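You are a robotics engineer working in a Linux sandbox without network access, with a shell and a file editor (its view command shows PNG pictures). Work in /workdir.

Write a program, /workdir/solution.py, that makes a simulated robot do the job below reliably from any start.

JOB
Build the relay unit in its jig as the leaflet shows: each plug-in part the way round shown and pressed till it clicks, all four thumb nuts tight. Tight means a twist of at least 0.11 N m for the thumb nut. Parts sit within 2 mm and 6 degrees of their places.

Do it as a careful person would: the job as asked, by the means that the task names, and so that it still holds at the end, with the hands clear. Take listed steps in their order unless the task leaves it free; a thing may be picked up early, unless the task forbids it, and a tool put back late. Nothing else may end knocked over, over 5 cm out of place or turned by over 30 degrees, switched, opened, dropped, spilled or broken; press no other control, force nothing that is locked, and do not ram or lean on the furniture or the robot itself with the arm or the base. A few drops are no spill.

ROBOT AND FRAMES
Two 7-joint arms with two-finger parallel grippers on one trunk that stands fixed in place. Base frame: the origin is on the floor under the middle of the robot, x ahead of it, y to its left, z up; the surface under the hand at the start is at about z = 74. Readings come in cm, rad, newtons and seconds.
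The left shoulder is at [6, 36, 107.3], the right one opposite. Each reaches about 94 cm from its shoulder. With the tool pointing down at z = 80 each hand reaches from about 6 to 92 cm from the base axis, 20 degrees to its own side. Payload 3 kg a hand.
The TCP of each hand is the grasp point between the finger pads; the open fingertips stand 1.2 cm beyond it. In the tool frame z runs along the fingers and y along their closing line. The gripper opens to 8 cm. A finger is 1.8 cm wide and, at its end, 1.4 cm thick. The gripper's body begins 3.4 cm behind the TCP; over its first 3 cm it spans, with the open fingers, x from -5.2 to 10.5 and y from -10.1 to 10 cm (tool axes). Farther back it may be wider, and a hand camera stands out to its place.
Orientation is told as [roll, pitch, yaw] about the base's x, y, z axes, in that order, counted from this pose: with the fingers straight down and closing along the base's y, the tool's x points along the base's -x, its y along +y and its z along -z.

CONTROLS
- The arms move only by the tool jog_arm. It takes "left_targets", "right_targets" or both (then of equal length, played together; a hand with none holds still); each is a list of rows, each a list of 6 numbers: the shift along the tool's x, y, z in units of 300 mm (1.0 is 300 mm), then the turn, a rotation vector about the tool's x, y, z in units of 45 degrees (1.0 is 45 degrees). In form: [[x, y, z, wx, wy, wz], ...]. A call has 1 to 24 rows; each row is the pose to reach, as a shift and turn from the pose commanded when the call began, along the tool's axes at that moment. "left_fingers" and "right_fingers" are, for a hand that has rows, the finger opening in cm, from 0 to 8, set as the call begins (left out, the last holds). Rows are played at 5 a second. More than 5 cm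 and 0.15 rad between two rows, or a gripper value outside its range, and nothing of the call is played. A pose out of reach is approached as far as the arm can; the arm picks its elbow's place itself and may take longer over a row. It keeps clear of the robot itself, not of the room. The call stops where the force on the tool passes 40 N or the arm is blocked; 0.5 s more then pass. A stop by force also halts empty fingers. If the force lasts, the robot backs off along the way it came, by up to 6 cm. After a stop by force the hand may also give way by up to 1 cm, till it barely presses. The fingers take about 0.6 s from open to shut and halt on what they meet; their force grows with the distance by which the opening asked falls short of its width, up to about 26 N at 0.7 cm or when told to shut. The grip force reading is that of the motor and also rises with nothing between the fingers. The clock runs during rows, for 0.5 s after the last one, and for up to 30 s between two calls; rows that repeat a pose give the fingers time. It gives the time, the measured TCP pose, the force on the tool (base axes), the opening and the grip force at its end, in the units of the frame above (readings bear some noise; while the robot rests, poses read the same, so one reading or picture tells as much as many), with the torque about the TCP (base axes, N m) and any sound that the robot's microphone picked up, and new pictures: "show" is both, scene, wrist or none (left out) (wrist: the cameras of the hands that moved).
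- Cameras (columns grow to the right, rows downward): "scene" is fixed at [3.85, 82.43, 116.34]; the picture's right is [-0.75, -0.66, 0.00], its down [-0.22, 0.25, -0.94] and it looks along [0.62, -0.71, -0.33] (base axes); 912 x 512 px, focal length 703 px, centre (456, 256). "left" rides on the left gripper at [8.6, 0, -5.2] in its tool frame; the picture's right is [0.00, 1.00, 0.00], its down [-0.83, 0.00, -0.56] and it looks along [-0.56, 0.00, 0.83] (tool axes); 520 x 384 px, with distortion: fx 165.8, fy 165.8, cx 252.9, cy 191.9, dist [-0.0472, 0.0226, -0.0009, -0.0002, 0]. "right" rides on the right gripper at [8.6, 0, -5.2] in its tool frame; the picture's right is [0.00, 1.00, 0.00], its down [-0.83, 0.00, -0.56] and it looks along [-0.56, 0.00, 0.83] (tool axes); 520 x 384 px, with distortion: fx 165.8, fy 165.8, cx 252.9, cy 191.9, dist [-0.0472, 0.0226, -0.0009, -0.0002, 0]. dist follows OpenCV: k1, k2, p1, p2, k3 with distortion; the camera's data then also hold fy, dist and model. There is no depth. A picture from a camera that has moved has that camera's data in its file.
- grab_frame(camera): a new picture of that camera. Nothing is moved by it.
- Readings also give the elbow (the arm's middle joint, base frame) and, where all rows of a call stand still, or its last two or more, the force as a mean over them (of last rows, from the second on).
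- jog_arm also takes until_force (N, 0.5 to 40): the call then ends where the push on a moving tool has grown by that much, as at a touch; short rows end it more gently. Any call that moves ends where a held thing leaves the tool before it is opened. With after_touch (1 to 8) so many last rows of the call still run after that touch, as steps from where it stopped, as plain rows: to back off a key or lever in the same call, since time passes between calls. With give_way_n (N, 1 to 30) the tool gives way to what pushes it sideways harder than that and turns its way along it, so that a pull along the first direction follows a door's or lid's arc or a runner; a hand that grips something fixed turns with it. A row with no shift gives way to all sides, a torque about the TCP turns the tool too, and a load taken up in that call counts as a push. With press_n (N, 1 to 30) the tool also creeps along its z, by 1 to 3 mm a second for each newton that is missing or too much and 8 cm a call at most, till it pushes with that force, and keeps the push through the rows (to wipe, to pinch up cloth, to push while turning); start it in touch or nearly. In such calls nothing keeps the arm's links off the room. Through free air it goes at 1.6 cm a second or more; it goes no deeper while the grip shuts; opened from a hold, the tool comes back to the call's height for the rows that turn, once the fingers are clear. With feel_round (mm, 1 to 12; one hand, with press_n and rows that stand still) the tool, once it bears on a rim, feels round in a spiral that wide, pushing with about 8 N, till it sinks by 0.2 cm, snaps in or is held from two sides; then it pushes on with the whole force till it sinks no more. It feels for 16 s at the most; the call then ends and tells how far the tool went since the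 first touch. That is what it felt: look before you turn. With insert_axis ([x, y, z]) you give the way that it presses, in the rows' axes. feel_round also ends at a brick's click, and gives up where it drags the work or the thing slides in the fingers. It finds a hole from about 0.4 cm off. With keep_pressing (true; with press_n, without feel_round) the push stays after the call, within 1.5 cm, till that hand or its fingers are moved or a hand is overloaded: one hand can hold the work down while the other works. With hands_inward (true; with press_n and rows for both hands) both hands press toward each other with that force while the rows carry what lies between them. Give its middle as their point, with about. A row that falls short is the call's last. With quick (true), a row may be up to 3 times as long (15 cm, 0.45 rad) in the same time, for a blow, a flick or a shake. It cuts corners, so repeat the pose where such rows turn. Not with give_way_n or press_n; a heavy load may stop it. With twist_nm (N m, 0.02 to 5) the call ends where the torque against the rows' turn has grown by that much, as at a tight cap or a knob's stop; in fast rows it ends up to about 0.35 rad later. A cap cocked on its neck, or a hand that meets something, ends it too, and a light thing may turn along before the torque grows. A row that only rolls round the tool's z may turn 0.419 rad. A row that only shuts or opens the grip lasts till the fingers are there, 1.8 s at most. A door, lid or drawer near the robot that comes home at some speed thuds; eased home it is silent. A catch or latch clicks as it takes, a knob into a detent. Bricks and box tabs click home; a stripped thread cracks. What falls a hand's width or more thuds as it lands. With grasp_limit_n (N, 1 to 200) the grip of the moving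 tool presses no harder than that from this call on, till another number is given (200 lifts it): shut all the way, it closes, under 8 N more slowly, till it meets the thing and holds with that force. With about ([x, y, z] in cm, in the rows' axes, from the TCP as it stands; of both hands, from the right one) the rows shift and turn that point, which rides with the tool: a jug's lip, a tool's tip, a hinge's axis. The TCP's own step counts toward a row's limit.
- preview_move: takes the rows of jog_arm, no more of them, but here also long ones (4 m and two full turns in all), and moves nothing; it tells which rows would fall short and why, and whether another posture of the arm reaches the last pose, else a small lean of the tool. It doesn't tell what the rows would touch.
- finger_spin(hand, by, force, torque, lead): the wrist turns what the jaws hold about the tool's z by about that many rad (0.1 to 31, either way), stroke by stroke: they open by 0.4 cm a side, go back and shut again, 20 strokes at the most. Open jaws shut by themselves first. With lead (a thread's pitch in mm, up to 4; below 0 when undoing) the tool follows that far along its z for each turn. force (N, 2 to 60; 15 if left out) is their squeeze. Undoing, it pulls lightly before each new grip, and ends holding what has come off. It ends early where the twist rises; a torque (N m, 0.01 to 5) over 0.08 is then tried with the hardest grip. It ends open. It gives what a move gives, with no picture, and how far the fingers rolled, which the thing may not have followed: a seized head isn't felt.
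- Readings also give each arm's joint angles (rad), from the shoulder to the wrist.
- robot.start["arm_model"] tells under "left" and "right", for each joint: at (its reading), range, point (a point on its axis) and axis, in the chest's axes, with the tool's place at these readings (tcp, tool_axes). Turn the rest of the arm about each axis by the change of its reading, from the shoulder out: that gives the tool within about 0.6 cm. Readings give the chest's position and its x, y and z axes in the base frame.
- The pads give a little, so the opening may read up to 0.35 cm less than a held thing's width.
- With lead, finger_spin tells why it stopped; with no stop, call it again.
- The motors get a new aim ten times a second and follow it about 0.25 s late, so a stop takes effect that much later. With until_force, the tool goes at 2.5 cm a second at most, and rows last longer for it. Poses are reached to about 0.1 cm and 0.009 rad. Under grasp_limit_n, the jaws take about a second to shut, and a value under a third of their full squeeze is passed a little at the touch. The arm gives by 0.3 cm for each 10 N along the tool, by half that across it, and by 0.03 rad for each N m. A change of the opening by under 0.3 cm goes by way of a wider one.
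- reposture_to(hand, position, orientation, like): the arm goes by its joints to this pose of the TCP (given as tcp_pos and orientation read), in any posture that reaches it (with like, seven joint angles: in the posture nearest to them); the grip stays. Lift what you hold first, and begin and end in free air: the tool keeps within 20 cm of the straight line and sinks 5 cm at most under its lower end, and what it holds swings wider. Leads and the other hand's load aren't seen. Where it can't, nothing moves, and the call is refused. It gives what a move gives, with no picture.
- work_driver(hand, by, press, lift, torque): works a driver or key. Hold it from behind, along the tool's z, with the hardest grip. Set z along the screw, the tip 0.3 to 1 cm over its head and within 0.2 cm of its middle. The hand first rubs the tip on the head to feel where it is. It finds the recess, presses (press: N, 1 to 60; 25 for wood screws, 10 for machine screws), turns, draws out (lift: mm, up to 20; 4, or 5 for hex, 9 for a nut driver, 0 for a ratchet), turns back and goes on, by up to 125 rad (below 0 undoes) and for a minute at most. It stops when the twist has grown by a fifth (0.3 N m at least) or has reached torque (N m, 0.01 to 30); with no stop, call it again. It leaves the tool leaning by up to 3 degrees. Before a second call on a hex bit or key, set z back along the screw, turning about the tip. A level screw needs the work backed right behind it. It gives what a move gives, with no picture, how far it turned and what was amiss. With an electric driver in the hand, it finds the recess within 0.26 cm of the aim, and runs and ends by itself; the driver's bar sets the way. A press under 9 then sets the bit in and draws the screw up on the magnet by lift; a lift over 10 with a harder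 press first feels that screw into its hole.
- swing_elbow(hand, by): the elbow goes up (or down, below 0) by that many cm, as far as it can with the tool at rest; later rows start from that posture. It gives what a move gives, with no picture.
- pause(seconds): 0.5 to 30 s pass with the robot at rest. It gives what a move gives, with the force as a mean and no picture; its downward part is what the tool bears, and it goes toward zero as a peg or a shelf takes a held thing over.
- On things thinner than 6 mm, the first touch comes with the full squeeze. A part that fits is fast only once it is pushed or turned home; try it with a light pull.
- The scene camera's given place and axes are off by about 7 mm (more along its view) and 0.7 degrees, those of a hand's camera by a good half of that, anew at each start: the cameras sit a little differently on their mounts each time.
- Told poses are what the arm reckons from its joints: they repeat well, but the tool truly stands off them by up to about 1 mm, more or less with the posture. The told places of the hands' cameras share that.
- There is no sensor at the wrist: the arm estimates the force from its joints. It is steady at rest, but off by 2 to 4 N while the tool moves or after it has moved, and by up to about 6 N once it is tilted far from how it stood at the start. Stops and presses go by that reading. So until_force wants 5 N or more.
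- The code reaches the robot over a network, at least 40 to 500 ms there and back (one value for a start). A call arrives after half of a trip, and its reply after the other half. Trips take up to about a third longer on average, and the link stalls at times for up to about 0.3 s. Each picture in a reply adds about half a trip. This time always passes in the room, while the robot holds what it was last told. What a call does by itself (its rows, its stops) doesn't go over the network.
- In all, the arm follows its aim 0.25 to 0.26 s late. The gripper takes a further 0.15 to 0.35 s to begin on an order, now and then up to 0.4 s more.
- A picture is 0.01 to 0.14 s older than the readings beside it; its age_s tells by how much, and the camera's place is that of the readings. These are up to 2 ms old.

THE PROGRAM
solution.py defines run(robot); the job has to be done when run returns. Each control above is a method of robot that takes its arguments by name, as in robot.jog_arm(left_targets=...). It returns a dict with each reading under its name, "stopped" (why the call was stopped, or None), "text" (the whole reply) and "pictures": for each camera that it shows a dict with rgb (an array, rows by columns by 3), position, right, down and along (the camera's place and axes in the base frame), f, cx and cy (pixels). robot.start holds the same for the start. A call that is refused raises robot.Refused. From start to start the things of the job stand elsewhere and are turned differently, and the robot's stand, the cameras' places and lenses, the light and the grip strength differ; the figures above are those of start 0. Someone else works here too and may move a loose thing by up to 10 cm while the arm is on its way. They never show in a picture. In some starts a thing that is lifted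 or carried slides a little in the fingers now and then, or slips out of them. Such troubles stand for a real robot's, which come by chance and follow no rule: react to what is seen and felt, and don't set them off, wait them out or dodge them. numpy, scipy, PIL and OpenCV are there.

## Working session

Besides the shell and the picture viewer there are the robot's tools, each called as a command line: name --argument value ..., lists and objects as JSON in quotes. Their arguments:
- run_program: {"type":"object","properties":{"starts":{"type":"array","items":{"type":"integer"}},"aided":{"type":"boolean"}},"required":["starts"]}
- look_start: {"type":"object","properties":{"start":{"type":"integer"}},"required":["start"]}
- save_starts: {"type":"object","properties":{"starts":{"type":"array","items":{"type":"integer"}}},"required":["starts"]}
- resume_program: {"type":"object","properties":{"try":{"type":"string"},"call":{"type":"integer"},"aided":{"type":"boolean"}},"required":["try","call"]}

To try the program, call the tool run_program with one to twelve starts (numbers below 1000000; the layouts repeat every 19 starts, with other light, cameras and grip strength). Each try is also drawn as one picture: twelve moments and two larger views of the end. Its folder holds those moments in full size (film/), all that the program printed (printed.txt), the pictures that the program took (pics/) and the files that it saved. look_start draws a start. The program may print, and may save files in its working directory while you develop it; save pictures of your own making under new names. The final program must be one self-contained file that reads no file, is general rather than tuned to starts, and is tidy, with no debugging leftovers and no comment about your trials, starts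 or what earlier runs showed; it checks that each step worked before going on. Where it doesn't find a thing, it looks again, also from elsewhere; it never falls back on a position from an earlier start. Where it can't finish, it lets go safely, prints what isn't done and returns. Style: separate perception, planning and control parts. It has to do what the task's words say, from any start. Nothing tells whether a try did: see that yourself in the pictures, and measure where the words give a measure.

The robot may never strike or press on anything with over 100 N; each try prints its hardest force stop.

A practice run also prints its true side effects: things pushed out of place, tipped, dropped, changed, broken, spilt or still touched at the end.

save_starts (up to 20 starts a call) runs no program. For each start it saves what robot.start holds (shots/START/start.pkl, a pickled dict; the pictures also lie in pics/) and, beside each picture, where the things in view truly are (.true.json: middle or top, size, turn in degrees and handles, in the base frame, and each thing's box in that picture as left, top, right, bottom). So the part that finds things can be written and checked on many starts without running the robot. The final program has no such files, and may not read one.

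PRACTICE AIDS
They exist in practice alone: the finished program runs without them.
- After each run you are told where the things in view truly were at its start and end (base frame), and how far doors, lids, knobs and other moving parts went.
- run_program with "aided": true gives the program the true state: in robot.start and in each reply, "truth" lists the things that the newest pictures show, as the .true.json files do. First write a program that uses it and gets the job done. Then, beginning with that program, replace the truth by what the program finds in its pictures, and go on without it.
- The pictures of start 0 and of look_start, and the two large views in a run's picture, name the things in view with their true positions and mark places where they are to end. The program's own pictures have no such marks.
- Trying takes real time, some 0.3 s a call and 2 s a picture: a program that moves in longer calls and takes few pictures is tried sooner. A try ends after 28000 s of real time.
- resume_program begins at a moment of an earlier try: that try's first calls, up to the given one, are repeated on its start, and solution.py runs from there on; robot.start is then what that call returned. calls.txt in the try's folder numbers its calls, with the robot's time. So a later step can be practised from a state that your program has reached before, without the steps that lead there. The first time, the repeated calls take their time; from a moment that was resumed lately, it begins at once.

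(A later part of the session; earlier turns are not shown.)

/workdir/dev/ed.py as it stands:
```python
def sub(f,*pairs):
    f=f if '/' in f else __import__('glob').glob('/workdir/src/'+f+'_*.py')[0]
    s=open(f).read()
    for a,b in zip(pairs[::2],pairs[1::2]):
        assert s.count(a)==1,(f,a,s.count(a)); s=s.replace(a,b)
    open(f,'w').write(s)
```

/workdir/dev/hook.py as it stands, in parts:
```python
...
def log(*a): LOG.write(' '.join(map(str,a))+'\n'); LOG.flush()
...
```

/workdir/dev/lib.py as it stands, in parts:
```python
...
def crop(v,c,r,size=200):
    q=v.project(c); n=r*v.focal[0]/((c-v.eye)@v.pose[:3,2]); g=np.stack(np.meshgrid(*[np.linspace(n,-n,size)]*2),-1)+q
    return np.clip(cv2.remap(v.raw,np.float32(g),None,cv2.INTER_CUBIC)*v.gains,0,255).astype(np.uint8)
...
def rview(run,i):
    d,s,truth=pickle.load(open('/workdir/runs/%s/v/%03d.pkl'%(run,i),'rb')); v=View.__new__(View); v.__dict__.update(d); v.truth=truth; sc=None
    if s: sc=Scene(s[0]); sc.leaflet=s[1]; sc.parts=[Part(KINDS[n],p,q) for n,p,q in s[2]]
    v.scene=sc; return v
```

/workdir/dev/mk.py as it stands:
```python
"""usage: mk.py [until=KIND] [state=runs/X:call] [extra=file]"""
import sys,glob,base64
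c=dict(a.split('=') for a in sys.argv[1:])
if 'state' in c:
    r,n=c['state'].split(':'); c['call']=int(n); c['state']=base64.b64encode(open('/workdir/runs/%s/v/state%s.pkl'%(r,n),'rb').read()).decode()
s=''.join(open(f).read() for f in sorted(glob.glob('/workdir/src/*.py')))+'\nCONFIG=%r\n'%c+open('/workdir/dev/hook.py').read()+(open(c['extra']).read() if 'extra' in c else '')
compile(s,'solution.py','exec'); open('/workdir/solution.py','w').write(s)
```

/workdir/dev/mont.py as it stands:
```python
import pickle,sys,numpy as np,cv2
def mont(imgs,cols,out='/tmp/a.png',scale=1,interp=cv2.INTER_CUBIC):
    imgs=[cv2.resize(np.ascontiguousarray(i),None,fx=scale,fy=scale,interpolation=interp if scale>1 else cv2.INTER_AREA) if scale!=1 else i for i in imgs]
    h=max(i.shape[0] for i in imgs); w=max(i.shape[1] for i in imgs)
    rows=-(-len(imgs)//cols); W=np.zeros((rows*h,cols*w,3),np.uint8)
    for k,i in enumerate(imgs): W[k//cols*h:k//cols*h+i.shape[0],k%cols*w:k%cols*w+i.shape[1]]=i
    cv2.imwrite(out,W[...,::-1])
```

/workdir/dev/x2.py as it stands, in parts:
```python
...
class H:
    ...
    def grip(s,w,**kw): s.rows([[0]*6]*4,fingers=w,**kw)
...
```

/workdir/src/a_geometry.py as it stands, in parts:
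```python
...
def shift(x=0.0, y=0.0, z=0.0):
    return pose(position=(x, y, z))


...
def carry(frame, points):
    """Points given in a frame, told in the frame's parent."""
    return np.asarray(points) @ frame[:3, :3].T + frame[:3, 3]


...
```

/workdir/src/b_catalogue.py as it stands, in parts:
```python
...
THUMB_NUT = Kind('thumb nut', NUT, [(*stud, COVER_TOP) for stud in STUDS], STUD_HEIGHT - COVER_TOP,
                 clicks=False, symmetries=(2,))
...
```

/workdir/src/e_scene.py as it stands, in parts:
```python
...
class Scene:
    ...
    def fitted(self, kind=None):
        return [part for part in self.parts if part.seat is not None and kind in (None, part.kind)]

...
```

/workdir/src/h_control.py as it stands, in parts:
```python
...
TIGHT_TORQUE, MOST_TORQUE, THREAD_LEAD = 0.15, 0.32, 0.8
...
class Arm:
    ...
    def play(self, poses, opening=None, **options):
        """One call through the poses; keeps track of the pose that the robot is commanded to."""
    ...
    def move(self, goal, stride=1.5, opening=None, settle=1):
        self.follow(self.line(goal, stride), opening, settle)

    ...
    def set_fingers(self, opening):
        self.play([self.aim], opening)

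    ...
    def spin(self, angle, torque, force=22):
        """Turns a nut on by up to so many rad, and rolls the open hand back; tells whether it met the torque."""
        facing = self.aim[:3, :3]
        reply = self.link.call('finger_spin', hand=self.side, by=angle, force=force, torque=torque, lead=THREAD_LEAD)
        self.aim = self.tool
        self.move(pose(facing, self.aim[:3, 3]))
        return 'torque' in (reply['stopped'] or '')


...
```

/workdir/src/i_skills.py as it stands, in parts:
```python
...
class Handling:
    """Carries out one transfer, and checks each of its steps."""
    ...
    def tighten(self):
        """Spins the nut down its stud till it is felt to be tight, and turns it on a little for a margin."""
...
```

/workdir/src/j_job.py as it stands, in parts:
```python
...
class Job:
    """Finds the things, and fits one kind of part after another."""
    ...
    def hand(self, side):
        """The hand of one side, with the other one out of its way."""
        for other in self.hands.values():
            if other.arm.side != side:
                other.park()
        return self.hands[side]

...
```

```bash
cd /workdir; awk '/after call 1285/,0' runs/039_start47/log.txt | sed -n '9,200p' | cut -c1-230; echo; grep -h 'finger ' runs/039_start21/log.txt runs/039_start34/log.txt | cut -c1-330 | sed -e "s/'torque'/tq/; s/'lead': 0.8//" | awk 'NR%4==3||NR%4==0'
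```

```text
   #1295 t2677 jog_ar r 5  [73.4, -14.76, 79.08] F [1.2, -0.9, 0.1] Mz -0.09 w 1.85 34.8   
   #1297 t2681 jog_ar r 14  [64.93, 1.16, 84.87] F [1.7, -2.9, 1.2] Mz -0.11 w 1.85 34.8   
  inhand v278 s0.96 [-0.    0.02 -0.   -0.01 -0.05 -0.  ] origin moved [-0.    0.02 -0.  ]
  seat [ 0.02 -0.04 -0.04  0.01  0.   -0.01]
   #1299 t2684 jog_ar r 4  [64.9, 1.21, 83.39] F [1.2, -2.1, 1.5] Mz -0.05 w 1.85 34.7   
  inhand v279 s0.93 [-0.01  0.    0.01 -0.01  0.08 -0.  ] origin moved [-0.01  0.    0.01]
  seat [-0.03  0.01  0.03 -0.01  0.01 -0.01]
   #1301 t2686 jog_ar r 3  [65.04, 1.17, 83.17] F [0.8, -2.0, 1.2] Mz -0.03 w 1.85 35.4   
  DROP thumb nut at None height 1.01
   #1302 t2688 jog_ar r 3 {'right_fingers': 2.35} [65.04, 1.17, 83.17] F [1.0, -2.0, 1.3] Mz -0.01 w 2.36 0.0   
   #1303 t2689 jog_ar r 1 {'right_fingers': 0.0} [65.03, 1.21, 83.18] F [0.8, -0.6, 1.3] Mz 0.0 w 1.82 35.3   
  TRUTH []
   #1305 t2692 jog_ar r 9 {'until_force': 5} [65.03, 1.21, 83.18] F [0.8, -1.2, 1.5] Mz -0.03 w 1.82 35.4 stopped in row 3 (right hand): the force on the tool changed by as much as was asked; the commanded pose now lies on the row
   #1306 t2696 jog_ar r 3 {'press_n': 4, 'feel_round': 4} [65.04, 1.27, 83.17] F [0.3, -1.9, 2.3] Mz -0.13 w 1.82 34.4 stopped in row 3 (right hand): it sank and bears again, or is held from two sides; the commanded pose is now th
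  nut on False at [-0.07 -0.04  1.01  0.36 -0.4  -0.36]
   #1307 t2698 jog_ar r 5  [65.07, 1.31, 84.81] F [1.5, -1.0, 0.3] Mz -0.09 w 1.8 34.7   
  inhand v280 s1.00 [-0.01  0.02  0.69 -0.01 -0.11  0.  ] origin moved [-0.01  0.02  0.69]
  seat [ 0.   -0.03 -0.02  0.01  0.    0.01]
   #1309 t2701 jog_ar r 3  [64.96, 1.17, 84.04] F [1.3, -1.1, 2.2] Mz -0.1 w 1.8 34.6   
  inhand v281 s0.97 [ 0.   -0.   -0.   -0.02 -0.09 -0.  ] origin moved [ 0. -0. -0.]
  seat [0. 0. 0. 0. 0. 0.]
   #1311 t2703 jog_ar r 3  [64.95, 1.16, 83.83] F [1.5, -1.3, 1.5] Mz -0.12 w 1.8 35.0   
   #1312 t2706 jog_ar r 9 {'until_force': 5} [64.92, 1.16, 83.17] F [1.0, -1.0, 2.2] Mz -0.14 w 1.76 34.8 stopped in row 7 (right hand): the force on the tool changed by as much as was asked; the commanded pose now lies on the row
  nut on True at [ 0.05 -0.01  0.35 -0.13  0.14 -0.09]
   #1313 t2767 finger r 0 {'by': 18, 'force': 22, 'torque': 0.15, 'lead': 0.8} [64.89, 1.12, 82.94] F [1.8, -1.2, 1.0] Mz -0.05 w 2.88 0.1   17.977
   #1314 t2773 jog_ar r 24  [64.92, 1.02, 82.92] F [2.1, -0.4, 0.9] Mz 0.04 w 2.88 0.0   
   #1315 t2835 finger r 0 {'by': 18, 'force': 22, 'torque': 0.15, 'lead': 0.8} [64.95, 1.07, 82.79] F [1.8, -1.0, 1.2] Mz -0.11 w 2.88 0.1   17.977
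   #1316 t2841 jog_ar r 24  [64.98, 1.05, 82.84] F [1.5, -0.4, 0.5] Mz -0.06 w 2.88 0.0   
   #1317 t2907 finger r 0 {'by': 18, 'force': 22, 'torque': 0.15, 'lead': 0.8} [64.89, 1.22, 82.76] F [2.4, -1.0, 1.8] Mz -0.1 w 2.88 0.0   17.977
!! dev: time cap
END real 3010

   #612 t1412 finger r 0 {'by': 18, 'force': 22, tq: 0.15, } [64.9, -3.95, 82.62] F [0.5, 1.7, -2.9] Mz 0.16 w 2.88 0.0 the twist at the wrist rose to the torque asked for  2.566
   #614 t1431 finger r 0 {'by': 0.7, 'force': 35, tq: 0.32, } [64.93, -3.92, 82.64] F [-1.0, 1.6, -2.0] Mz 0.19 w 2.85 0.0 the twist at the wrist rose to the torque asked for  0.384
   #652 t1647 finger r 0 {'by': 18, 'force': 22, tq: 0.15, } [64.87, -18.23, 82.35] F [-1.3, 1.5, -1.2] Mz 0.05 w 2.9 0.1 the twist at the wrist rose to the torque asked for  1.92
   #654 t1664 finger r 0 {'by': 0.7, 'force': 35, tq: 0.32, } [64.84, -18.16, 82.36] F [0.3, 0.8, -1.2] Mz 0.17 w 2.85 0.0 the twist at the wrist rose to the torque asked for  0.157
   #691 t1874 finger r 0 {'by': 18, 'force': 22, tq: 0.15, } [55.68, -3.25, 82.68] F [-0.4, 2.0, -0.5] Mz 0.04 w 2.88 0.0 the twist at the wrist rose to the torque asked for  1.484
   #693 t1894 finger r 0 {'by': 0.7, 'force': 35, tq: 0.32, } [55.69, -3.22, 82.69] F [-1.1, 0.4, -1.9] Mz 0.0 w 3.01 0.0   0.698
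   #727 t2104 finger l 0 {'by': 18, 'force': 22, tq: 0.15, } [55.61, -18.71, 82.24] F [-0.4, -2.2, -0.6] Mz 0.13 w 2.92 0.0 the twist at the wrist rose to the torque asked for  2.112
   #729 t2116 finger l 0 {'by': 0.7, 'force': 35, tq: 0.32, } [55.65, -18.76, 82.25] F [-0.8, -1.0, -2.0] Mz 0.03 w 2.99 0.1   0.698
   #684 t1298 finger r 0 {'by': 18, 'force': 22, tq: 0.15, } [64.91, -13.08, 82.15] F [-0.6, -0.5, 0.7] Mz 0.06 w 2.9 0.1 the twist at the wrist rose to the torque asked for  2.042
   #686 t1309 finger r 0 {'by': 0.7, 'force': 35, tq: 0.32, } [64.88, -13.06, 82.17] F [-0.4, 0.1, 0.4] Mz 0.05 w 3.1 0.0   0.698
   #726 t1515 finger r 0 {'by': 18, 'force': 22, tq: 0.15, } [55.71, 1.84, 82.48] F [-0.1, -1.4, -0.9] Mz 0.07 w 2.88 0.0 the twist at the wrist rose to the torque asked for  1.449
   #728 t1527 finger r 0 {'by': 0.7, 'force': 35, tq: 0.32, } [55.7, 1.87, 82.5] F [0.3, -0.9, 0.0] Mz 0.07 w 3.05 0.0   0.698
   #773 t1741 finger r 0 {'by': 18, 'force': 22, tq: 0.15, } [55.75, -13.8, 82.69] F [-0.5, -0.9, -1.0] Mz 0.14 w 2.88 0.0 the twist at the wrist rose to the torque asked for  2.042
   #775 t1759 finger r 0 {'by': 0.7, 'force': 35, tq: 0.32, } [55.75, -13.75, 82.72] F [1.2, -1.0, 0.3] Mz 0.05 w 2.95 0.0 the twist at the wrist rose to the torque asked for  0.436
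   #834 t1992 finger r 0 {'by': 18, 'force': 22, tq: 0.15, } [64.91, 1.16, 82.33] F [0.4, -0.7, 0.7] Mz 0.15 w 2.9 0.1 the twist at the wrist rose to the torque asked for  2.234
   #836 t2003 finger r 0 {'by': 0.7, 'force': 35, tq: 0.32, } [64.89, 1.1, 82.3] F [1.3, -0.1, -0.6] Mz 0.13 w 3.0 0.1   0.698
```

```bash
cd /workdir/dev; python3 - <<'E'
from lib import *
ims=[]
for i in range(277,283):
    try: v=rview('039_start47',i)
    except Exception: break
    ims.append(crop(v,carry(v.tool,[0,0,1.2]),3,380))
mont(ims,4)
E
ls ../runs/039_start47/film
```

```text
00_0s.png
01_81s.png
02_222s.png
03_352s.png
04_661s.png
05_1016s.png
06_1360s.png
07_1848s.png
08_2165s.png
09_2390s.png
10_2622s.png
11_2919s.png
```

View /tmp/a.png

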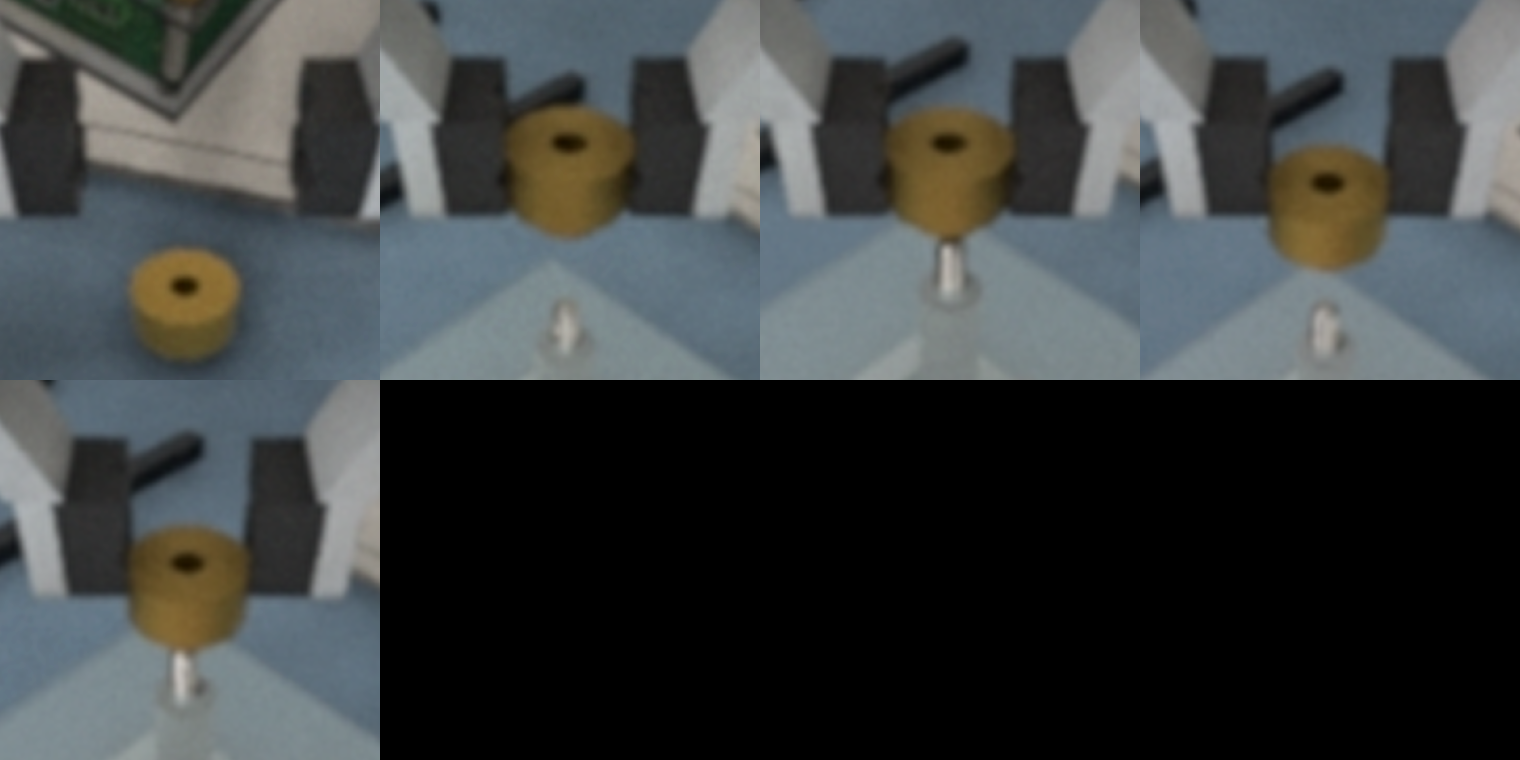

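```bash
cd /workdir/dev; python3 - <<'E'
from ed import sub
sub('i',"""    def tighten(self):
        \"\"\"Spins the nut down its stud till it is felt to be tight, and turns it on a little for a margin.\"\"\"
""","""    def tighten(self, slide=0.0):
        \"\"\"Spins the nut down its stud till it is felt to be tight, and turns it on a little for a margin.

        If it has slid down between the pads, they follow it once it is on the thread.
        \"\"\"
""","""                    arm.spin(0.7, MOST_TORQUE, force=35)
                    return
""","""                    arm.spin(0.7, MOST_TORQUE, force=35)
                    return
                if count == 1 and slide > 0.2:
                    arm.move(arm.aim @ shift(z=slide - 0.05))
""","""                self.tighten()
                return goal
""","""                self.tighten(slide=(hand.held @ self.grip.tool)[2, 3])
                return goal
""")
E
cat > x_nutdrop.py <<'E'
_N={}; _lu=Handling.line_up
def _line_up(h):
    goal,target=_lu(h)
    if h.kind is THUMB_NUT and not _N:
        _N[0]=1; arm=h.arm; log('  SEATDROP')
        arm.play([arm.aim]*3,arm.opening+.5); arm.set_fingers(0)
    return goal,target
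Handling.line_up=_line_up
_nk=Job.next_kind
Job.next_kind=lambda self: None if len(self.scene.fitted(THUMB_NUT))>=2 else _nk(self)
E
cd ..; python3 dev/mk.py cap=3200 drop=0.3 extra=dev/x_nutdrop.py; cp -r src backup/src_pre4
```

```text
(no output)
```

run_program --starts '[1,3,5,7,8,10,12,13,14,17,18,23]' --aided true

```text
start 1: the program ran to its end; ended at 1849 s after 854 calls; force stops 0; side effects: none; picture: runs/040_start1/film.png
truly, at the start (base frame, cm): main board middle [73.8, 15.0, 76.5], turned -90.0 degrees; long spacer middle [74.0, 0.9, 76.0], turned -76.0 degrees; long spacer middle [56.1, 2.4, 76.0], turned 71.0 degrees; long spacer middle [33.7, -25.4, 76.0], turned -97.0 degrees; long spacer middle [70.9, -19.2, 76.0], turned -19.0 degrees; guard cover middle [68.0, -41.4, 76.0], turned 90.0 degrees; plug-in relay middle [40.3, -8.8, 75.5], turned 138.0 degrees; plug-in relay middle [49.2, -5.2, 75.5], turned -10.0 degrees; plug-in relay middle [36.4, 22.4, 75.5], turned 52.0 degrees; plug-in relay middle [72.5, -8.6, 75.5], turned -124.0 degrees; red fuse middle [32.6, 17.3, 75.3], turned 150.0 degrees; yellow fuse middle [70.3, 26.9, 75.3], turned -80.0 degrees; logic card middle [55.8, 12.6, 76.2], turned -90.0 degrees; power converter middle [89.4, 6.9, 75.3], turned -38.0 degrees; terminal plug middle [40.6, 18.3, 75.2], turned 82.0 degrees; terminal plug middle [63.2, 30.6, 75.2], turned -13.0 degrees
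truly, at the end (base frame, cm): main board middle [60.3, -11.0, 77.5], turned -90.0 degrees; long spacer middle [55.8, -3.2, 78.2], turned -118.0 degrees; long spacer middle [64.9, -18.1, 78.2], turned -26.0 degrees; long spacer middle [55.6, -18.8, 78.2], turned -77.0 degrees; long spacer middle [64.9, -3.9, 78.2], turned 39.0 degrees; guard cover middle [60.3, -11.0, 81.2], turned -90.0 degrees; plug-in relay middle [63.4, -12.5, 78.0], turned -90.0 degrees; plug-in relay middle [63.4, -6.5, 78.0], turned -91.0 degrees; plug-in relay middle [63.3, -15.5, 78.0], turned -90.0 degrees; plug-in relay middle [63.4, -9.5, 78.0], turned -91.0 degrees; red fuse middle [59.5, -7.3, 77.8], turned 89.0 degrees; yellow fuse middle [59.5, -4.6, 77.8], turned 90.0 degrees; logic card middle [59.4, -14.6, 78.2], turned -90.0 degrees; power converter middle [59.4, -17.5, 77.8], turned -90.0 degrees; terminal plug middle [55.8, -14.2, 77.7], turned -91.0 degrees; terminal plug middle [55.9, -7.8, 77.7], turned -90.0 degrees
The relay unit is built.

start 3: the program ran to its end; ended at 1307 s after 617 calls; force stops 0; side effects: none; picture: runs/040_start3/film.png
truly, at the start (base frame, cm): main board middle [70.6, 34.3, 76.2], turned -17.0 degrees; long spacer middle [69.0, 13.7, 76.0], turned 155.0 degrees; long spacer middle [49.0, -24.9, 76.5], turned 22.0 degrees; long spacer middle [51.5, -21.6, 76.5], turned -21.0 degrees; long spacer middle [45.9, -15.5, 76.0], turned 169.0 degrees; guard cover middle [65.6, -37.1, 75.7], turned 66.0 degrees; plug-in relay middle [45.9, 10.5, 75.5], turned -78.0 degrees; plug-in relay middle [34.5, 27.1, 75.5], turned 78.0 degrees; plug-in relay middle [91.9, 20.7, 75.5], turned -33.0 degrees; plug-in relay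 middle [56.0, -14.5, 75.5], turned -85.0 degrees; red fuse middle [56.8, 20.4, 75.8], turned 86.0 degrees; yellow fuse middle [50.0, 0.4, 75.3], turned 47.0 degrees; logic card middle [55.8, 22.6, 76.2], turned -90.0 degrees; power converter middle [74.1, 7.6, 75.3], turned 56.0 degrees; terminal plug middle [38.1, 10.1, 75.2], turned 133.0 degrees; terminal plug middle [42.4, -0.6, 75.2], turned -89.0 degrees
truly, at the end (base frame, cm): main board middle [60.3, -0.9, 77.5], turned -90.0 degrees; long spacer middle [65.0, 6.1, 78.2], turned 64.0 degrees; long spacer middle [55.8, 6.9, 78.2], turned 28.0 degrees; long spacer middle [64.9, -8.0, 78.2], turned 16.0 degrees; long spacer middle [55.7, -8.7, 78.2], turned 143.0 degrees; guard cover middle [60.4, -1.0, 81.2], turned -90.0 degrees; plug-in relay middle [63.4, 0.6, 78.0], turned -90.0 degrees; plug-in relay middle [63.4, -5.4, 78.0], turned -90.0 degrees; plug-in relay middle [63.4, -2.4, 78.0], turned -90.0 degrees; plug-in relay middle [63.4, 3.6, 78.0], turned -90.0 degrees; red fuse middle [59.5, 2.8, 77.8], turned 90.0 degrees; yellow fuse middle [59.6, 5.5, 77.8], turned 90.0 degrees; logic card middle [59.5, -4.5, 78.2], turned -90.0 degrees; power converter middle [59.5, -7.4, 77.8], turned -90.0 degrees; terminal plug middle [55.9, -4.1, 77.7], turned -90.0 degrees; terminal plug middle [55.9, 2.3, 77.7], turned -90.0 degrees
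The relay unit is built.

start 5: the program ran to its end; ended at 1808 s after 825 calls; force stops 0; side effects: none; picture: runs/040_start5/film.png
truly, at the start (base frame, cm): main board middle [55.3, 37.4, 76.0], turned -17.0 degrees; long spacer middle [49.9, -10.0, 76.0], turned 28.0 degrees; long spacer middle [55.4, -18.5, 76.0], turned -168.0 degrees; long spacer middle [41.6, -25.0, 76.0], turned -24.0 degrees; long spacer middle [72.7, -12.8, 76.0], turned 124.0 degrees; guard cover middle [66.3, -32.8, 76.0], turned -90.0 degrees; plug-in relay middle [70.4, 6.1, 75.5], turned 91.0 degrees; plug-in relay middle [46.7, 9.0, 75.5], turned 78.0 degrees; plug-in relay middle [71.6, 10.6, 75.5], turned -106.0 degrees; plug-in relay middle [82.8, 17.1, 75.5], turned -93.0 degrees; red fuse middle [45.3, -4.2, 75.3], turned 19.0 degrees; yellow fuse middle [46.8, 3.2, 75.3], turned -6.0 degrees; logic card middle [55.8, 17.6, 76.2], turned -90.0 degrees; power converter middle [36.7, 4.5, 75.3], turned 119.0 degrees; terminal plug middle [82.2, 23.8, 75.2], turned -11.0 degrees; terminal plug middle [72.1, -2.3, 75.2], turned 170.0 degrees
truly, at the end (base frame, cm): main board middle [60.3, -6.1, 77.5], turned -90.0 degrees; long spacer middle [55.8, 1.9, 78.2], turned -109.0 degrees; long spacer middle [65.0, 1.1, 78.2], turned -166.0 degrees; long spacer middle [55.7, -13.8, 78.2], turned -70.0 degrees; long spacer middle [64.9, -13.1, 78.2], turned -143.0 degrees; guard cover middle [60.4, -6.0, 81.2], turned -90.0 degrees; plug-in relay middle [63.4, -10.6, 78.0], turned -90.0 degrees; plug-in relay middle [63.5, -1.6, 78.0], turned -90.0 degrees; plug-in relay middle [63.4, -4.6, 78.0], turned -90.0 degrees; plug-in relay middle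 [63.4, -7.6, 78.0], turned -90.0 degrees; red fuse middle [59.6, -2.4, 77.8], turned -90.0 degrees; yellow fuse middle [59.6, 0.3, 77.8], turned -90.0 degrees; logic card middle [59.5, -9.7, 78.2], turned -90.0 degrees; power converter middle [59.5, -12.6, 77.8], turned -91.0 degrees; terminal plug middle [56.0, -2.9, 77.7], turned -91.0 degrees; terminal plug middle [55.9, -9.3, 77.7], turned -91.0 degrees
The relay unit is built.

start 7: the program ran to its end; ended at 1806 s after 878 calls; force stops 0; side effects: none; picture: runs/040_start7/film.png
truly, at the start (base frame, cm): main board middle [84.3, 18.1, 76.2], turned 158.0 degrees; long spacer middle [74.3, 1.8, 76.0], turned 64.0 degrees; long spacer middle [43.0, -8.5, 76.0], turned 167.0 degrees; long spacer middle [64.7, -17.9, 76.0], turned -172.0 degrees; long spacer middle [54.3, -19.0, 76.0], turned -97.0 degrees; guard cover middle [67.5, -30.8, 76.0], turned -96.0 degrees; plug-in relay middle [43.4, 17.8, 75.5], turned -158.0 degrees; plug-in relay middle [61.4, 33.4, 75.5], turned -179.0 degrees; plug-in relay middle [71.8, -3.9, 75.5], turned -43.0 degrees; plug-in relay middle [51.9, 30.7, 75.5], turned -94.0 degrees; red fuse middle [69.8, 10.6, 75.3], turned 49.0 degrees; yellow fuse middle [72.4, -9.4, 75.3], turned -136.0 degrees; logic card middle [55.8, 17.6, 76.2], turned -90.0 degrees; power converter middle [31.4, 22.1, 75.3], turned -125.0 degrees; terminal plug middle [48.3, -9.9, 75.2], turned -140.0 degrees; terminal plug middle [46.4, 7.2, 75.2], turned 95.0 degrees
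truly, at the end (base frame, cm): main board middle [60.4, -6.0, 77.5], turned -90.0 degrees; long spacer middle [55.6, -13.7, 78.2], turned 47.0 degrees; long spacer middle [55.7, 1.8, 78.2], turned 116.0 degrees; long spacer middle [65.0, 1.1, 78.2], turned 129.0 degrees; long spacer middle [64.9, -13.1, 78.2], turned -55.0 degrees; guard cover middle [60.3, -5.9, 81.2], turned -90.0 degrees; plug-in relay middle [63.4, -10.5, 78.0], turned -90.0 degrees; plug-in relay middle [63.5, -4.5, 78.0], turned -90.0 degrees; plug-in relay middle [63.5, -1.5, 78.0], turned -90.0 degrees; plug-in relay middle [63.5, -7.5, 78.0], turned -90.0 degrees; red fuse middle [59.6, -2.3, 77.8], turned 90.0 degrees; yellow fuse middle [59.6, 0.4, 77.8], turned -90.0 degrees; logic card middle [59.6, -9.6, 78.2], turned -90.0 degrees; power converter middle [59.5, -12.5, 77.8], turned -90.0 degrees; terminal plug middle [56.0, -9.2, 77.7], turned -90.0 degrees; terminal plug middle [56.0, -2.8, 77.7], turned -90.0 degrees
The relay unit is built.

start 8: the program ran to its end; ended at 2669 s after 1157 calls; force stops 0; side effects: none; picture: runs/040_start8/film.png
truly, at the start (base frame, cm): main board middle [92.9, 23.0, 75.5], turned 89.0 degrees; long spacer middle [79.1, 9.7, 76.0], turned 89.0 degrees; long spacer middle [78.3, -8.4, 76.0], turned -38.0 degrees; long spacer middle [71.4, -19.5, 76.0], turned 90.0 degrees; long spacer middle [51.6, -5.6, 76.0], turned -63.0 degrees; guard cover middle [61.0, -42.1, 75.3], turned 174.0 degrees; plug-in relay middle [54.5, 10.6, 75.5], turned 40.0 degrees; plug-in relay middle [78.0, 6.1, 75.5], turned 166.0 degrees; plug-in relay middle [70.5, 24.7, 75.8], turned 79.0 degrees; plug-in relay middle [51.5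, 34.0, 75.0], turned 0.0 degrees; red fuse middle [73.0, 12.1, 75.3], turned 69.0 degrees; yellow fuse middle [44.5, 22.3, 75.3], turned -108.0 degrees; logic card middle [60.8, 22.6, 76.2], turned -90.0 degrees; power converter middle [53.9, 3.7, 75.3], turned 89.0 degrees; terminal plug middle [79.4, 16.0, 75.2], turned -149.0 degrees; terminal plug middle [44.3, 29.1, 75.2], turned 56.0 degrees
truly, at the end (base frame, cm): main board middle [65.4, -1.0, 77.5], turned -90.0 degrees; long spacer middle [60.7, -8.8, 78.2], turned 71.0 degrees; long spacer middle [60.8, 6.8, 78.2], turned -66.0 degrees; long spacer middle [69.9, -8.1, 78.2], turned 174.0 degrees; long spacer middle [70.0, 6.1, 78.2], turned 170.0 degrees; guard cover middle [65.4, -1.0, 81.2], turned -90.0 degrees; plug-in relay middle [68.5, -2.5, 78.0], turned -90.0 degrees; plug-in relay middle [68.5, -5.5, 78.0], turned -91.0 degrees; plug-in relay middle [68.5, 3.5, 78.0], turned -90.0 degrees; plug-in relay middle [68.5, 0.5, 78.0], turned -90.0 degrees; red fuse middle [64.6, 2.7, 77.8], turned 89.0 degrees; yellow fuse middle [64.6, 5.4, 77.8], turned -90.0 degrees; logic card middle [64.6, -4.6, 78.2], turned -91.0 degrees; power converter middle [64.6, -7.5, 77.8], turned -90.0 degrees; terminal plug middle [61.0, 2.2, 77.7], turned -90.0 degrees; terminal plug middle [61.0, -4.2, 77.7], turned -90.0 degrees
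The relay unit is built.

start 10: the program ran to its end; ended at 1786 s after 905 calls; force stops 0; side effects: none; picture: runs/040_start10/film.png
truly, at the start (base frame, cm): main board middle [74.6, 27.0, 76.4], turned -170.0 degrees; long spacer middle [64.6, -28.2, 76.0], turned 137.0 degrees; long spacer middle [55.3, -34.5, 76.0], turned -51.0 degrees; long spacer middle [71.0, -2.6, 76.0], turned 20.0 degrees; long spacer middle [75.3, -19.6, 76.0], turned 88.0 degrees; guard cover middle [65.3, -15.7, 76.0], turned 92.0 degrees; plug-in relay middle [47.0, 13.6, 75.5], turned -76.0 degrees; plug-in relay middle [61.5, 45.0, 75.5], turned -180.0 degrees; plug-in relay middle [72.4, 6.4, 75.5], turned 110.0 degrees; plug-in relay middle [34.7, 21.5, 75.5], turned 13.0 degrees; red fuse middle [58.3, 25.1, 75.8], turned 85.0 degrees; yellow fuse middle [51.4, 12.1, 75.3], turned -139.0 degrees; logic card middle [55.8, 27.6, 76.2], turned -90.0 degrees; power converter middle [50.5, 3.0, 75.3], turned -131.0 degrees; terminal plug middle [70.6, 14.8, 75.2], turned 176.0 degrees; terminal plug middle [39.1, 40.7, 75.2], turned -95.0 degrees
truly, at the end (base frame, cm): main board middle [60.3, 4.0, 77.5], turned -90.0 degrees; long spacer middle [64.8, -3.1, 78.2], turned -150.0 degrees; long spacer middle [55.7, -3.8, 78.2], turned -174.0 degrees; long spacer middle [64.9, 11.1, 78.2], turned 92.0 degrees; long spacer middle [55.7, 11.8, 78.2], turned -160.0 degrees; guard cover middle [60.3, 4.0, 81.2], turned -90.0 degrees; plug-in relay middle [63.4, 8.5, 78.0], turned -90.0 degrees; plug-in relay middle [63.4, 2.5, 78.0], turned -90.0 degrees; plug-in relay middle [63.4, -0.5, 78.0], turned -89.0 degrees; plug-in relay middle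 [63.4, 5.5, 78.0], turned -89.0 degrees; red fuse middle [59.5, 7.7, 77.8], turned 90.0 degrees; yellow fuse middle [59.5, 10.4, 77.8], turned 90.0 degrees; logic card middle [59.5, 0.4, 78.2], turned -90.0 degrees; power converter middle [59.5, -2.5, 77.8], turned -90.0 degrees; terminal plug middle [55.9, 7.2, 77.7], turned -90.0 degrees; terminal plug middle [55.9, 0.8, 77.7], turned -90.0 degrees
The relay unit is built.

start 12: the program ran to its end; ended at 1792 s after 927 calls; force stops 0; side effects: none; picture: runs/040_start12/film.png
truly, at the start (base frame, cm): main board middle [85.5, 17.2, 76.1], turned 15.0 degrees; long spacer middle [61.8, -35.3, 76.0], turned -67.0 degrees; long spacer middle [44.7, -5.3, 76.0], turned -125.0 degrees; long spacer middle [71.7, -31.1, 76.0], turned -114.0 degrees; long spacer middle [47.7, -1.0, 76.0], turned 105.0 degrees; guard cover middle [36.4, -29.1, 75.0], turned -88.0 degrees; plug-in relay middle [52.8, 8.2, 75.5], turned 56.0 degrees; plug-in relay middle [40.3, 1.2, 75.5], turned 162.0 degrees; plug-in relay middle [77.1, 33.5, 75.5], turned -84.0 degrees; plug-in relay middle [72.6, 8.4, 75.5], turned -22.0 degrees; red fuse middle [42.8, 12.2, 75.3], turned 165.0 degrees; yellow fuse middle [51.3, -11.3, 75.3], turned -41.0 degrees; logic card middle [55.8, 17.6, 76.2], turned -90.0 degrees; power converter middle [47.3, 5.1, 75.3], turned -139.0 degrees; terminal plug middle [34.9, -1.5, 75.2], turned 76.0 degrees; terminal plug middle [60.6, 8.5, 74.7], turned -23.0 degrees
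truly, at the end (base frame, cm): main board middle [60.4, -6.0, 77.5], turned -90.0 degrees; long spacer middle [64.9, -13.1, 78.2], turned -112.0 degrees; long spacer middle [55.7, 1.8, 78.2], turned 165.0 degrees; long spacer middle [64.9, 1.1, 78.2], turned -30.0 degrees; long spacer middle [55.7, -13.8, 78.2], turned 115.0 degrees; guard cover middle [60.3, -6.0, 81.2], turned -90.0 degrees; plug-in relay middle [63.5, -10.5, 78.0], turned -90.0 degrees; plug-in relay middle [63.5, -7.5, 78.0], turned -90.0 degrees; plug-in relay middle [63.5, -4.5, 78.0], turned -90.0 degrees; plug-in relay middle [63.5, -1.5, 78.0], turned -90.0 degrees; red fuse middle [59.6, -2.3, 77.8], turned 90.0 degrees; yellow fuse middle [59.6, 0.4, 77.8], turned -90.0 degrees; logic card middle [59.6, -9.6, 78.2], turned -91.0 degrees; power converter middle [59.6, -12.5, 77.8], turned -90.0 degrees; terminal plug middle [56.0, -2.8, 77.7], turned -90.0 degrees; terminal plug middle [56.0, -9.2, 77.7], turned -90.0 degrees
The relay unit is built.

start 13: the program ran to its end; ended at 1034 s after 537 calls; force stops 0; side effects: none; picture: runs/040_start13/film.png
truly, at the start (base frame, cm): main board middle [90.0, 34.7, 76.2], turned 107.0 degrees; long spacer middle [59.0, 6.3, 76.0], turned 12.0 degrees; long spacer middle [58.5, -12.1, 76.0], turned 52.0 degrees; long spacer middle [84.2, -25.0, 76.0], turned -63.0 degrees; long spacer middle [65.6, -24.0, 76.5], turned 97.0 degrees; guard cover middle [75.4, -30.7, 76.0], turned 88.0 degrees; plug-in relay middle [63.5, 19.4, 76.0], turned -90.0 degrees; plug-in relay middle [76.8, 39.9, 75.5], turned 99.0 degrees; plug-in relay middle [69.3, 18.2, 76.0], turned -176.0 degrees; plug-in relay middle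 [80.9, -1.1, 75.5], turned 45.0 degrees; red fuse middle [55.7, 15.8, 74.4], turned 39.0 degrees; yellow fuse middle [51.3, 3.3, 75.3], turned -131.0 degrees; logic card middle [65.8, 22.6, 76.2], turned -90.0 degrees; power converter middle [72.3, 39.6, 75.3], turned 154.0 degrees; terminal plug middle [78.8, 15.8, 75.2], turned -86.0 degrees; terminal plug middle [53.0, 24.1, 75.2], turned -12.0 degrees
truly, at the end (base frame, cm): main board middle [70.4, -1.1, 77.5], turned -90.0 degrees; long spacer middle [59.0, 6.3, 76.0], turned 12.0 degrees; long spacer middle [58.5, -12.1, 76.0], turned 52.0 degrees; long spacer middle [84.2, -25.0, 76.0], turned -63.0 degrees; long spacer middle [65.6, -24.0, 76.5], turned 97.0 degrees; guard cover middle [75.4, -30.7, 76.0], turned 88.0 degrees; plug-in relay middle [73.4, 3.4, 78.0], turned -89.0 degrees; plug-in relay middle [73.5, -5.6, 78.0], turned -90.0 degrees; plug-in relay middle [73.5, -2.6, 78.0], turned -90.0 degrees; plug-in relay middle [73.5, 0.4, 78.0], turned -90.0 degrees; red fuse middle [69.6, 2.6, 77.8], turned -90.0 degrees; yellow fuse middle [69.5, 5.3, 77.8], turned 90.0 degrees; logic card middle [70.3, -3.7, 78.4], turned -105.0 degrees; power converter middle [72.3, 39.6, 75.3], turned 154.0 degrees; terminal plug middle [78.8, 15.8, 75.2], turned -86.0 degrees; terminal plug middle [53.0, 24.1, 75.2], turned -12.0 degrees
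Stopped: a logic card could not be fitted. Not fitted: 1 x logic card, 1 x power converter, 2 x terminal plug, 4 x spacer, 1 x guard cover, 4 x thumb nut.

start 14: the program ran to its end; ended at 1875 s after 859 calls; force stops 0; side effects: none; picture: runs/040_start14/film.png
truly, at the start (base frame, cm): main board middle [77.1, 30.4, 76.5], turned -105.0 degrees; long spacer middle [73.4, -9.6, 76.0], turned 53.0 degrees; long spacer middle [49.3, -2.7, 76.0], turned 164.0 degrees; long spacer middle [42.8, -35.6, 76.0], turned -175.0 degrees; long spacer middle [42.1, -9.6, 76.0], turned -41.0 degrees; guard cover middle [67.1, -27.7, 76.0], turned 96.0 degrees; plug-in relay middle [65.6, 20.0, 75.7], turned 108.0 degrees; plug-in relay middle [53.4, 39.9, 75.5], turned 77.0 degrees; plug-in relay middle [61.9, 42.1, 75.5], turned 33.0 degrees; plug-in relay middle [45.8, 7.0, 75.5], turned 138.0 degrees; red fuse middle [41.0, 8.8, 75.3], turned 125.0 degrees; yellow fuse middle [74.3, 4.9, 75.3], turned -170.0 degrees; logic card middle [55.8, 22.6, 76.2], turned -90.0 degrees; power converter middle [37.6, -4.2, 75.3], turned 160.0 degrees; terminal plug middle [58.1, 32.3, 75.7], turned 95.0 degrees; terminal plug middle [34.5, 9.7, 75.2], turned -4.0 degrees
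truly, at the end (base frame, cm): main board middle [60.3, -1.0, 77.5], turned -90.0 degrees; long spacer middle [65.0, 6.1, 78.2], turned 103.0 degrees; long spacer middle [64.8, -8.1, 78.2], turned 120.0 degrees; long spacer middle [55.6, -8.8, 78.2], turned -172.0 degrees; long spacer middle [55.8, 6.8, 78.2], turned -151.0 degrees; guard cover middle [60.3, -1.0, 81.2], turned -91.0 degrees; plug-in relay middle [63.5, 3.5, 78.0], turned -90.0 degrees; plug-in relay middle [63.4, -5.5, 78.0], turned -91.0 degrees; plug-in relay middle [63.4, -2.5, 78.0], turned -90.0 degrees; plug-in relay middle [63.4, 0.5, 78.0], turned -90.0 degrees; red fuse middle [59.6, 2.7, 77.8], turned 90.0 degrees; yellow fuse middle [59.6, 5.4, 77.8], turned 90.0 degrees; logic card middle [59.5, -4.6, 78.2], turned -91.0 degrees; power converter middle [59.5, -7.5, 77.8], turned -90.0 degrees; terminal plug middle [55.9, -4.2, 77.7], turned -90.0 degrees; terminal plug middle [56.0, 2.2, 77.7], turned -90.0 degrees
The relay unit is built.

start 17: the program ran to its end; ended at 1490 s after 648 calls; force stops 0; side effects: none; picture: runs/040_start17/film.png
truly, at the start (base frame, cm): main board middle [73.8, 25.0, 76.5], turned -90.0 degrees; long spacer middle [48.8, 4.4, 76.0], turned -140.0 degrees; long spacer middle [36.4, -13.6, 76.0], turned -28.0 degrees; long spacer middle [50.7, -33.1, 76.5], turned -47.0 degrees; long spacer middle [61.0, -38.7, 76.0], turned 40.0 degrees; guard cover middle [67.3, -26.1, 76.0], turned -88.0 degrees; plug-in relay middle [84.6, 26.2, 75.5], turned -51.0 degrees; plug-in relay middle [72.8, 6.8, 75.5], turned 146.0 degrees; plug-in relay middle [55.2, 12.9, 75.5], turned -4.0 degrees; plug-in relay middle [44.2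, 10.6, 75.5], turned -154.0 degrees; red fuse middle [62.5, 35.6, 75.6], turned -8.0 degrees; yellow fuse middle [41.1, 16.4, 75.3], turned 8.0 degrees; logic card middle [55.8, 22.6, 76.2], turned -90.0 degrees; power converter middle [52.1, 41.3, 75.3], turned 123.0 degrees; terminal plug middle [43.9, -1.6, 75.2], turned -124.0 degrees; terminal plug middle [49.6, -2.1, 75.2], turned 73.0 degrees
truly, at the end (base frame, cm): main board middle [60.3, -1.0, 77.5], turned -90.0 degrees; long spacer middle [64.9, -8.1, 78.2], turned -146.0 degrees; long spacer middle [55.7, -8.8, 78.2], turned -69.0 degrees; long spacer middle [55.8, 6.9, 78.2], turned -41.0 degrees; long spacer middle [65.0, 6.1, 78.2], turned 134.0 degrees; guard cover middle [60.3, -0.9, 81.2], turned -90.0 degrees; plug-in relay middle [63.5, 3.4, 78.0], turned -90.0 degrees; plug-in relay middle [63.4, -2.6, 78.0], turned -91.0 degrees; plug-in relay middle [63.4, -5.6, 78.0], turned -91.0 degrees; plug-in relay middle [63.4, 0.4, 78.0], turned -90.0 degrees; red fuse middle [59.6, 2.7, 77.8], turned 90.0 degrees; yellow fuse middle [59.6, 5.4, 77.8], turned 90.0 degrees; logic card middle [59.5, -4.6, 78.2], turned -90.0 degrees; power converter middle [59.5, -7.5, 77.8], turned -90.0 degrees; terminal plug middle [56.0, 2.2, 77.7], turned -90.0 degrees; terminal plug middle [55.9, -4.2, 77.7], turned -90.0 degrees
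The relay unit is built.

start 18: the program ran to its end; ended at 1375 s after 675 calls; force stops 0; side effects: none; picture: runs/040_start18/film.png
truly, at the start (base frame, cm): main board middle [67.4, 35.5, 75.8], turned -173.0 degrees; long spacer middle [76.8, -20.0, 76.0], turned 54.0 degrees; long spacer middle [80.5, -27.1, 76.0], turned 85.0 degrees; long spacer middle [50.4, -45.0, 76.0], turned -84.0 degrees; long spacer middle [47.1, -22.5, 76.0], turned 14.0 degrees; guard cover middle [71.3, -32.2, 76.0], turned -84.0 degrees; plug-in relay middle [41.8, 6.9, 75.5], turned 21.0 degrees; plug-in relay middle [46.6, 23.0, 75.5], turned 66.0 degrees; plug-in relay middle [77.2, 9.0, 75.5], turned 28.0 degrees; plug-in relay middle [52.2, -11.6, 75.5], turned 143.0 degrees; red fuse middle [56.4, 19.0, 75.8], turned 155.0 degrees; yellow fuse middle [51.7, 1.6, 75.3], turned -125.0 degrees; logic card middle [60.8, 17.6, 76.2], turned -90.0 degrees; power converter middle [49.4, -3.9, 75.3], turned -21.0 degrees; terminal plug middle [72.2, 18.7, 74.7], turned 116.0 degrees; terminal plug middle [52.6, 32.8, 74.7], turned -167.0 degrees
truly, at the end (base frame, cm): main board middle [65.3, -6.0, 77.5], turned -90.0 degrees; long spacer middle [60.7, -13.8, 78.2], turned -87.0 degrees; long spacer middle [69.9, -13.1, 78.2], turned 161.0 degrees; long spacer middle [60.7, 1.8, 78.2], turned -108.0 degrees; guard cover middle [65.3, -6.0, 81.2], turned -90.0 degrees; plug-in relay middle [68.4, -4.5, 78.0], turned -90.0 degrees; plug-in relay middle [68.4, -10.5, 78.0], turned -90.0 degrees; plug-in relay middle [68.4, -7.5, 78.0], turned -90.0 degrees; plug-in relay middle [68.4, -1.5, 78.0], turned -90.0 degrees; red fuse middle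 [64.5, -2.3, 77.8], turned -90.0 degrees; yellow fuse middle [64.5, 0.4, 77.8], turned -90.0 degrees; logic card middle [64.5, -9.6, 78.2], turned -90.0 degrees; power converter middle [64.5, -12.5, 77.8], turned -89.0 degrees; terminal plug middle [60.9, -2.8, 77.7], turned -90.0 degrees; terminal plug middle [60.9, -9.2, 77.7], turned -89.0 degrees; thumb nut middle [48.5, -27.8, 74.6], turned -10.0 degrees
The relay unit is built.

start 23: the program ran to its end; ended at 2158 s after 1165 calls; force stops 2, the hardest at 56 N; side effects: none; picture: runs/040_start23/film.png
truly, at the start (base frame, cm): main board middle [83.6, 34.5, 76.2], turned -84.0 degrees; long spacer middle [71.0, 13.7, 76.0], turned -97.0 degrees; long spacer middle [79.5, -17.8, 76.0], turned 140.0 degrees; long spacer middle [51.0, -0.9, 76.0], turned 166.0 degrees; long spacer middle [43.0, -30.9, 76.0], turned 174.0 degrees; guard cover middle [70.5, -39.4, 75.6], turned -106.0 degrees; plug-in relay middle [50.5, 5.5, 75.5], turned -41.0 degrees; plug-in relay middle [70.5, 39.5, 75.5], turned 51.0 degrees; plug-in relay middle [87.3, 20.6, 75.5], turned 34.0 degrees; plug-in relay middle [76.2, 8.7, 75.5], turned 36.0 degrees; red fuse middle [56.6, 11.8, 75.3], turned -169.0 degrees; yellow fuse middle [77.0, -2.8, 75.3], turned -132.0 degrees; logic card middle [60.8, 22.6, 76.2], turned -90.0 degrees; power converter middle [45.8, 7.6, 75.3], turned -114.0 degrees; terminal plug middle [70.9, 21.5, 74.7], turned 96.0 degrees; terminal plug middle [51.8, 30.9, 75.6], turned -179.0 degrees
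truly, at the end (base frame, cm): main board middle [63.0, -0.3, 77.9], turned -56.0 degrees; long spacer middle [71.0, 13.7, 76.0], turned -97.0 degrees; long spacer middle [79.5, -17.8, 76.0], turned 140.0 degrees; long spacer middle [51.0, -0.9, 76.0], turned 166.0 degrees; long spacer middle [43.0, -30.9, 76.0], turned 174.0 degrees; guard cover middle [70.5, -39.4, 75.6], turned -106.0 degrees; plug-in relay middle [63.1, 5.1, 78.6], turned -56.0 degrees; plug-in relay middle [66.4, 0.1, 78.3], turned -56.0 degrees; plug-in relay middle [64.7, 2.6, 78.4], turned -56.0 degrees; plug-in relay middle [68.1, -2.4, 78.2], turned -57.0 degrees; red fuse middle [60.3, 2.3, 78.4], turned 124.0 degrees; yellow fuse middle [60.7, 7.1, 77.3], turned 124.0 degrees; logic card middle [60.8, 22.6, 76.2], turned -90.0 degrees; power converter middle [45.8, 7.6, 75.3], turned -114.0 degrees; terminal plug middle [70.9, 21.5, 74.7], turned 96.0 degrees; terminal plug middle [51.8, 30.9, 75.6], turned -179.0 degrees
Stopped: a yellow fuse could not be fitted. Not fitted: 1 x yellow fuse, 1 x logic card, 1 x power converter, 2 x terminal plug, 4 x spacer, 1 x guard cover, 4 x thumb nut.
```

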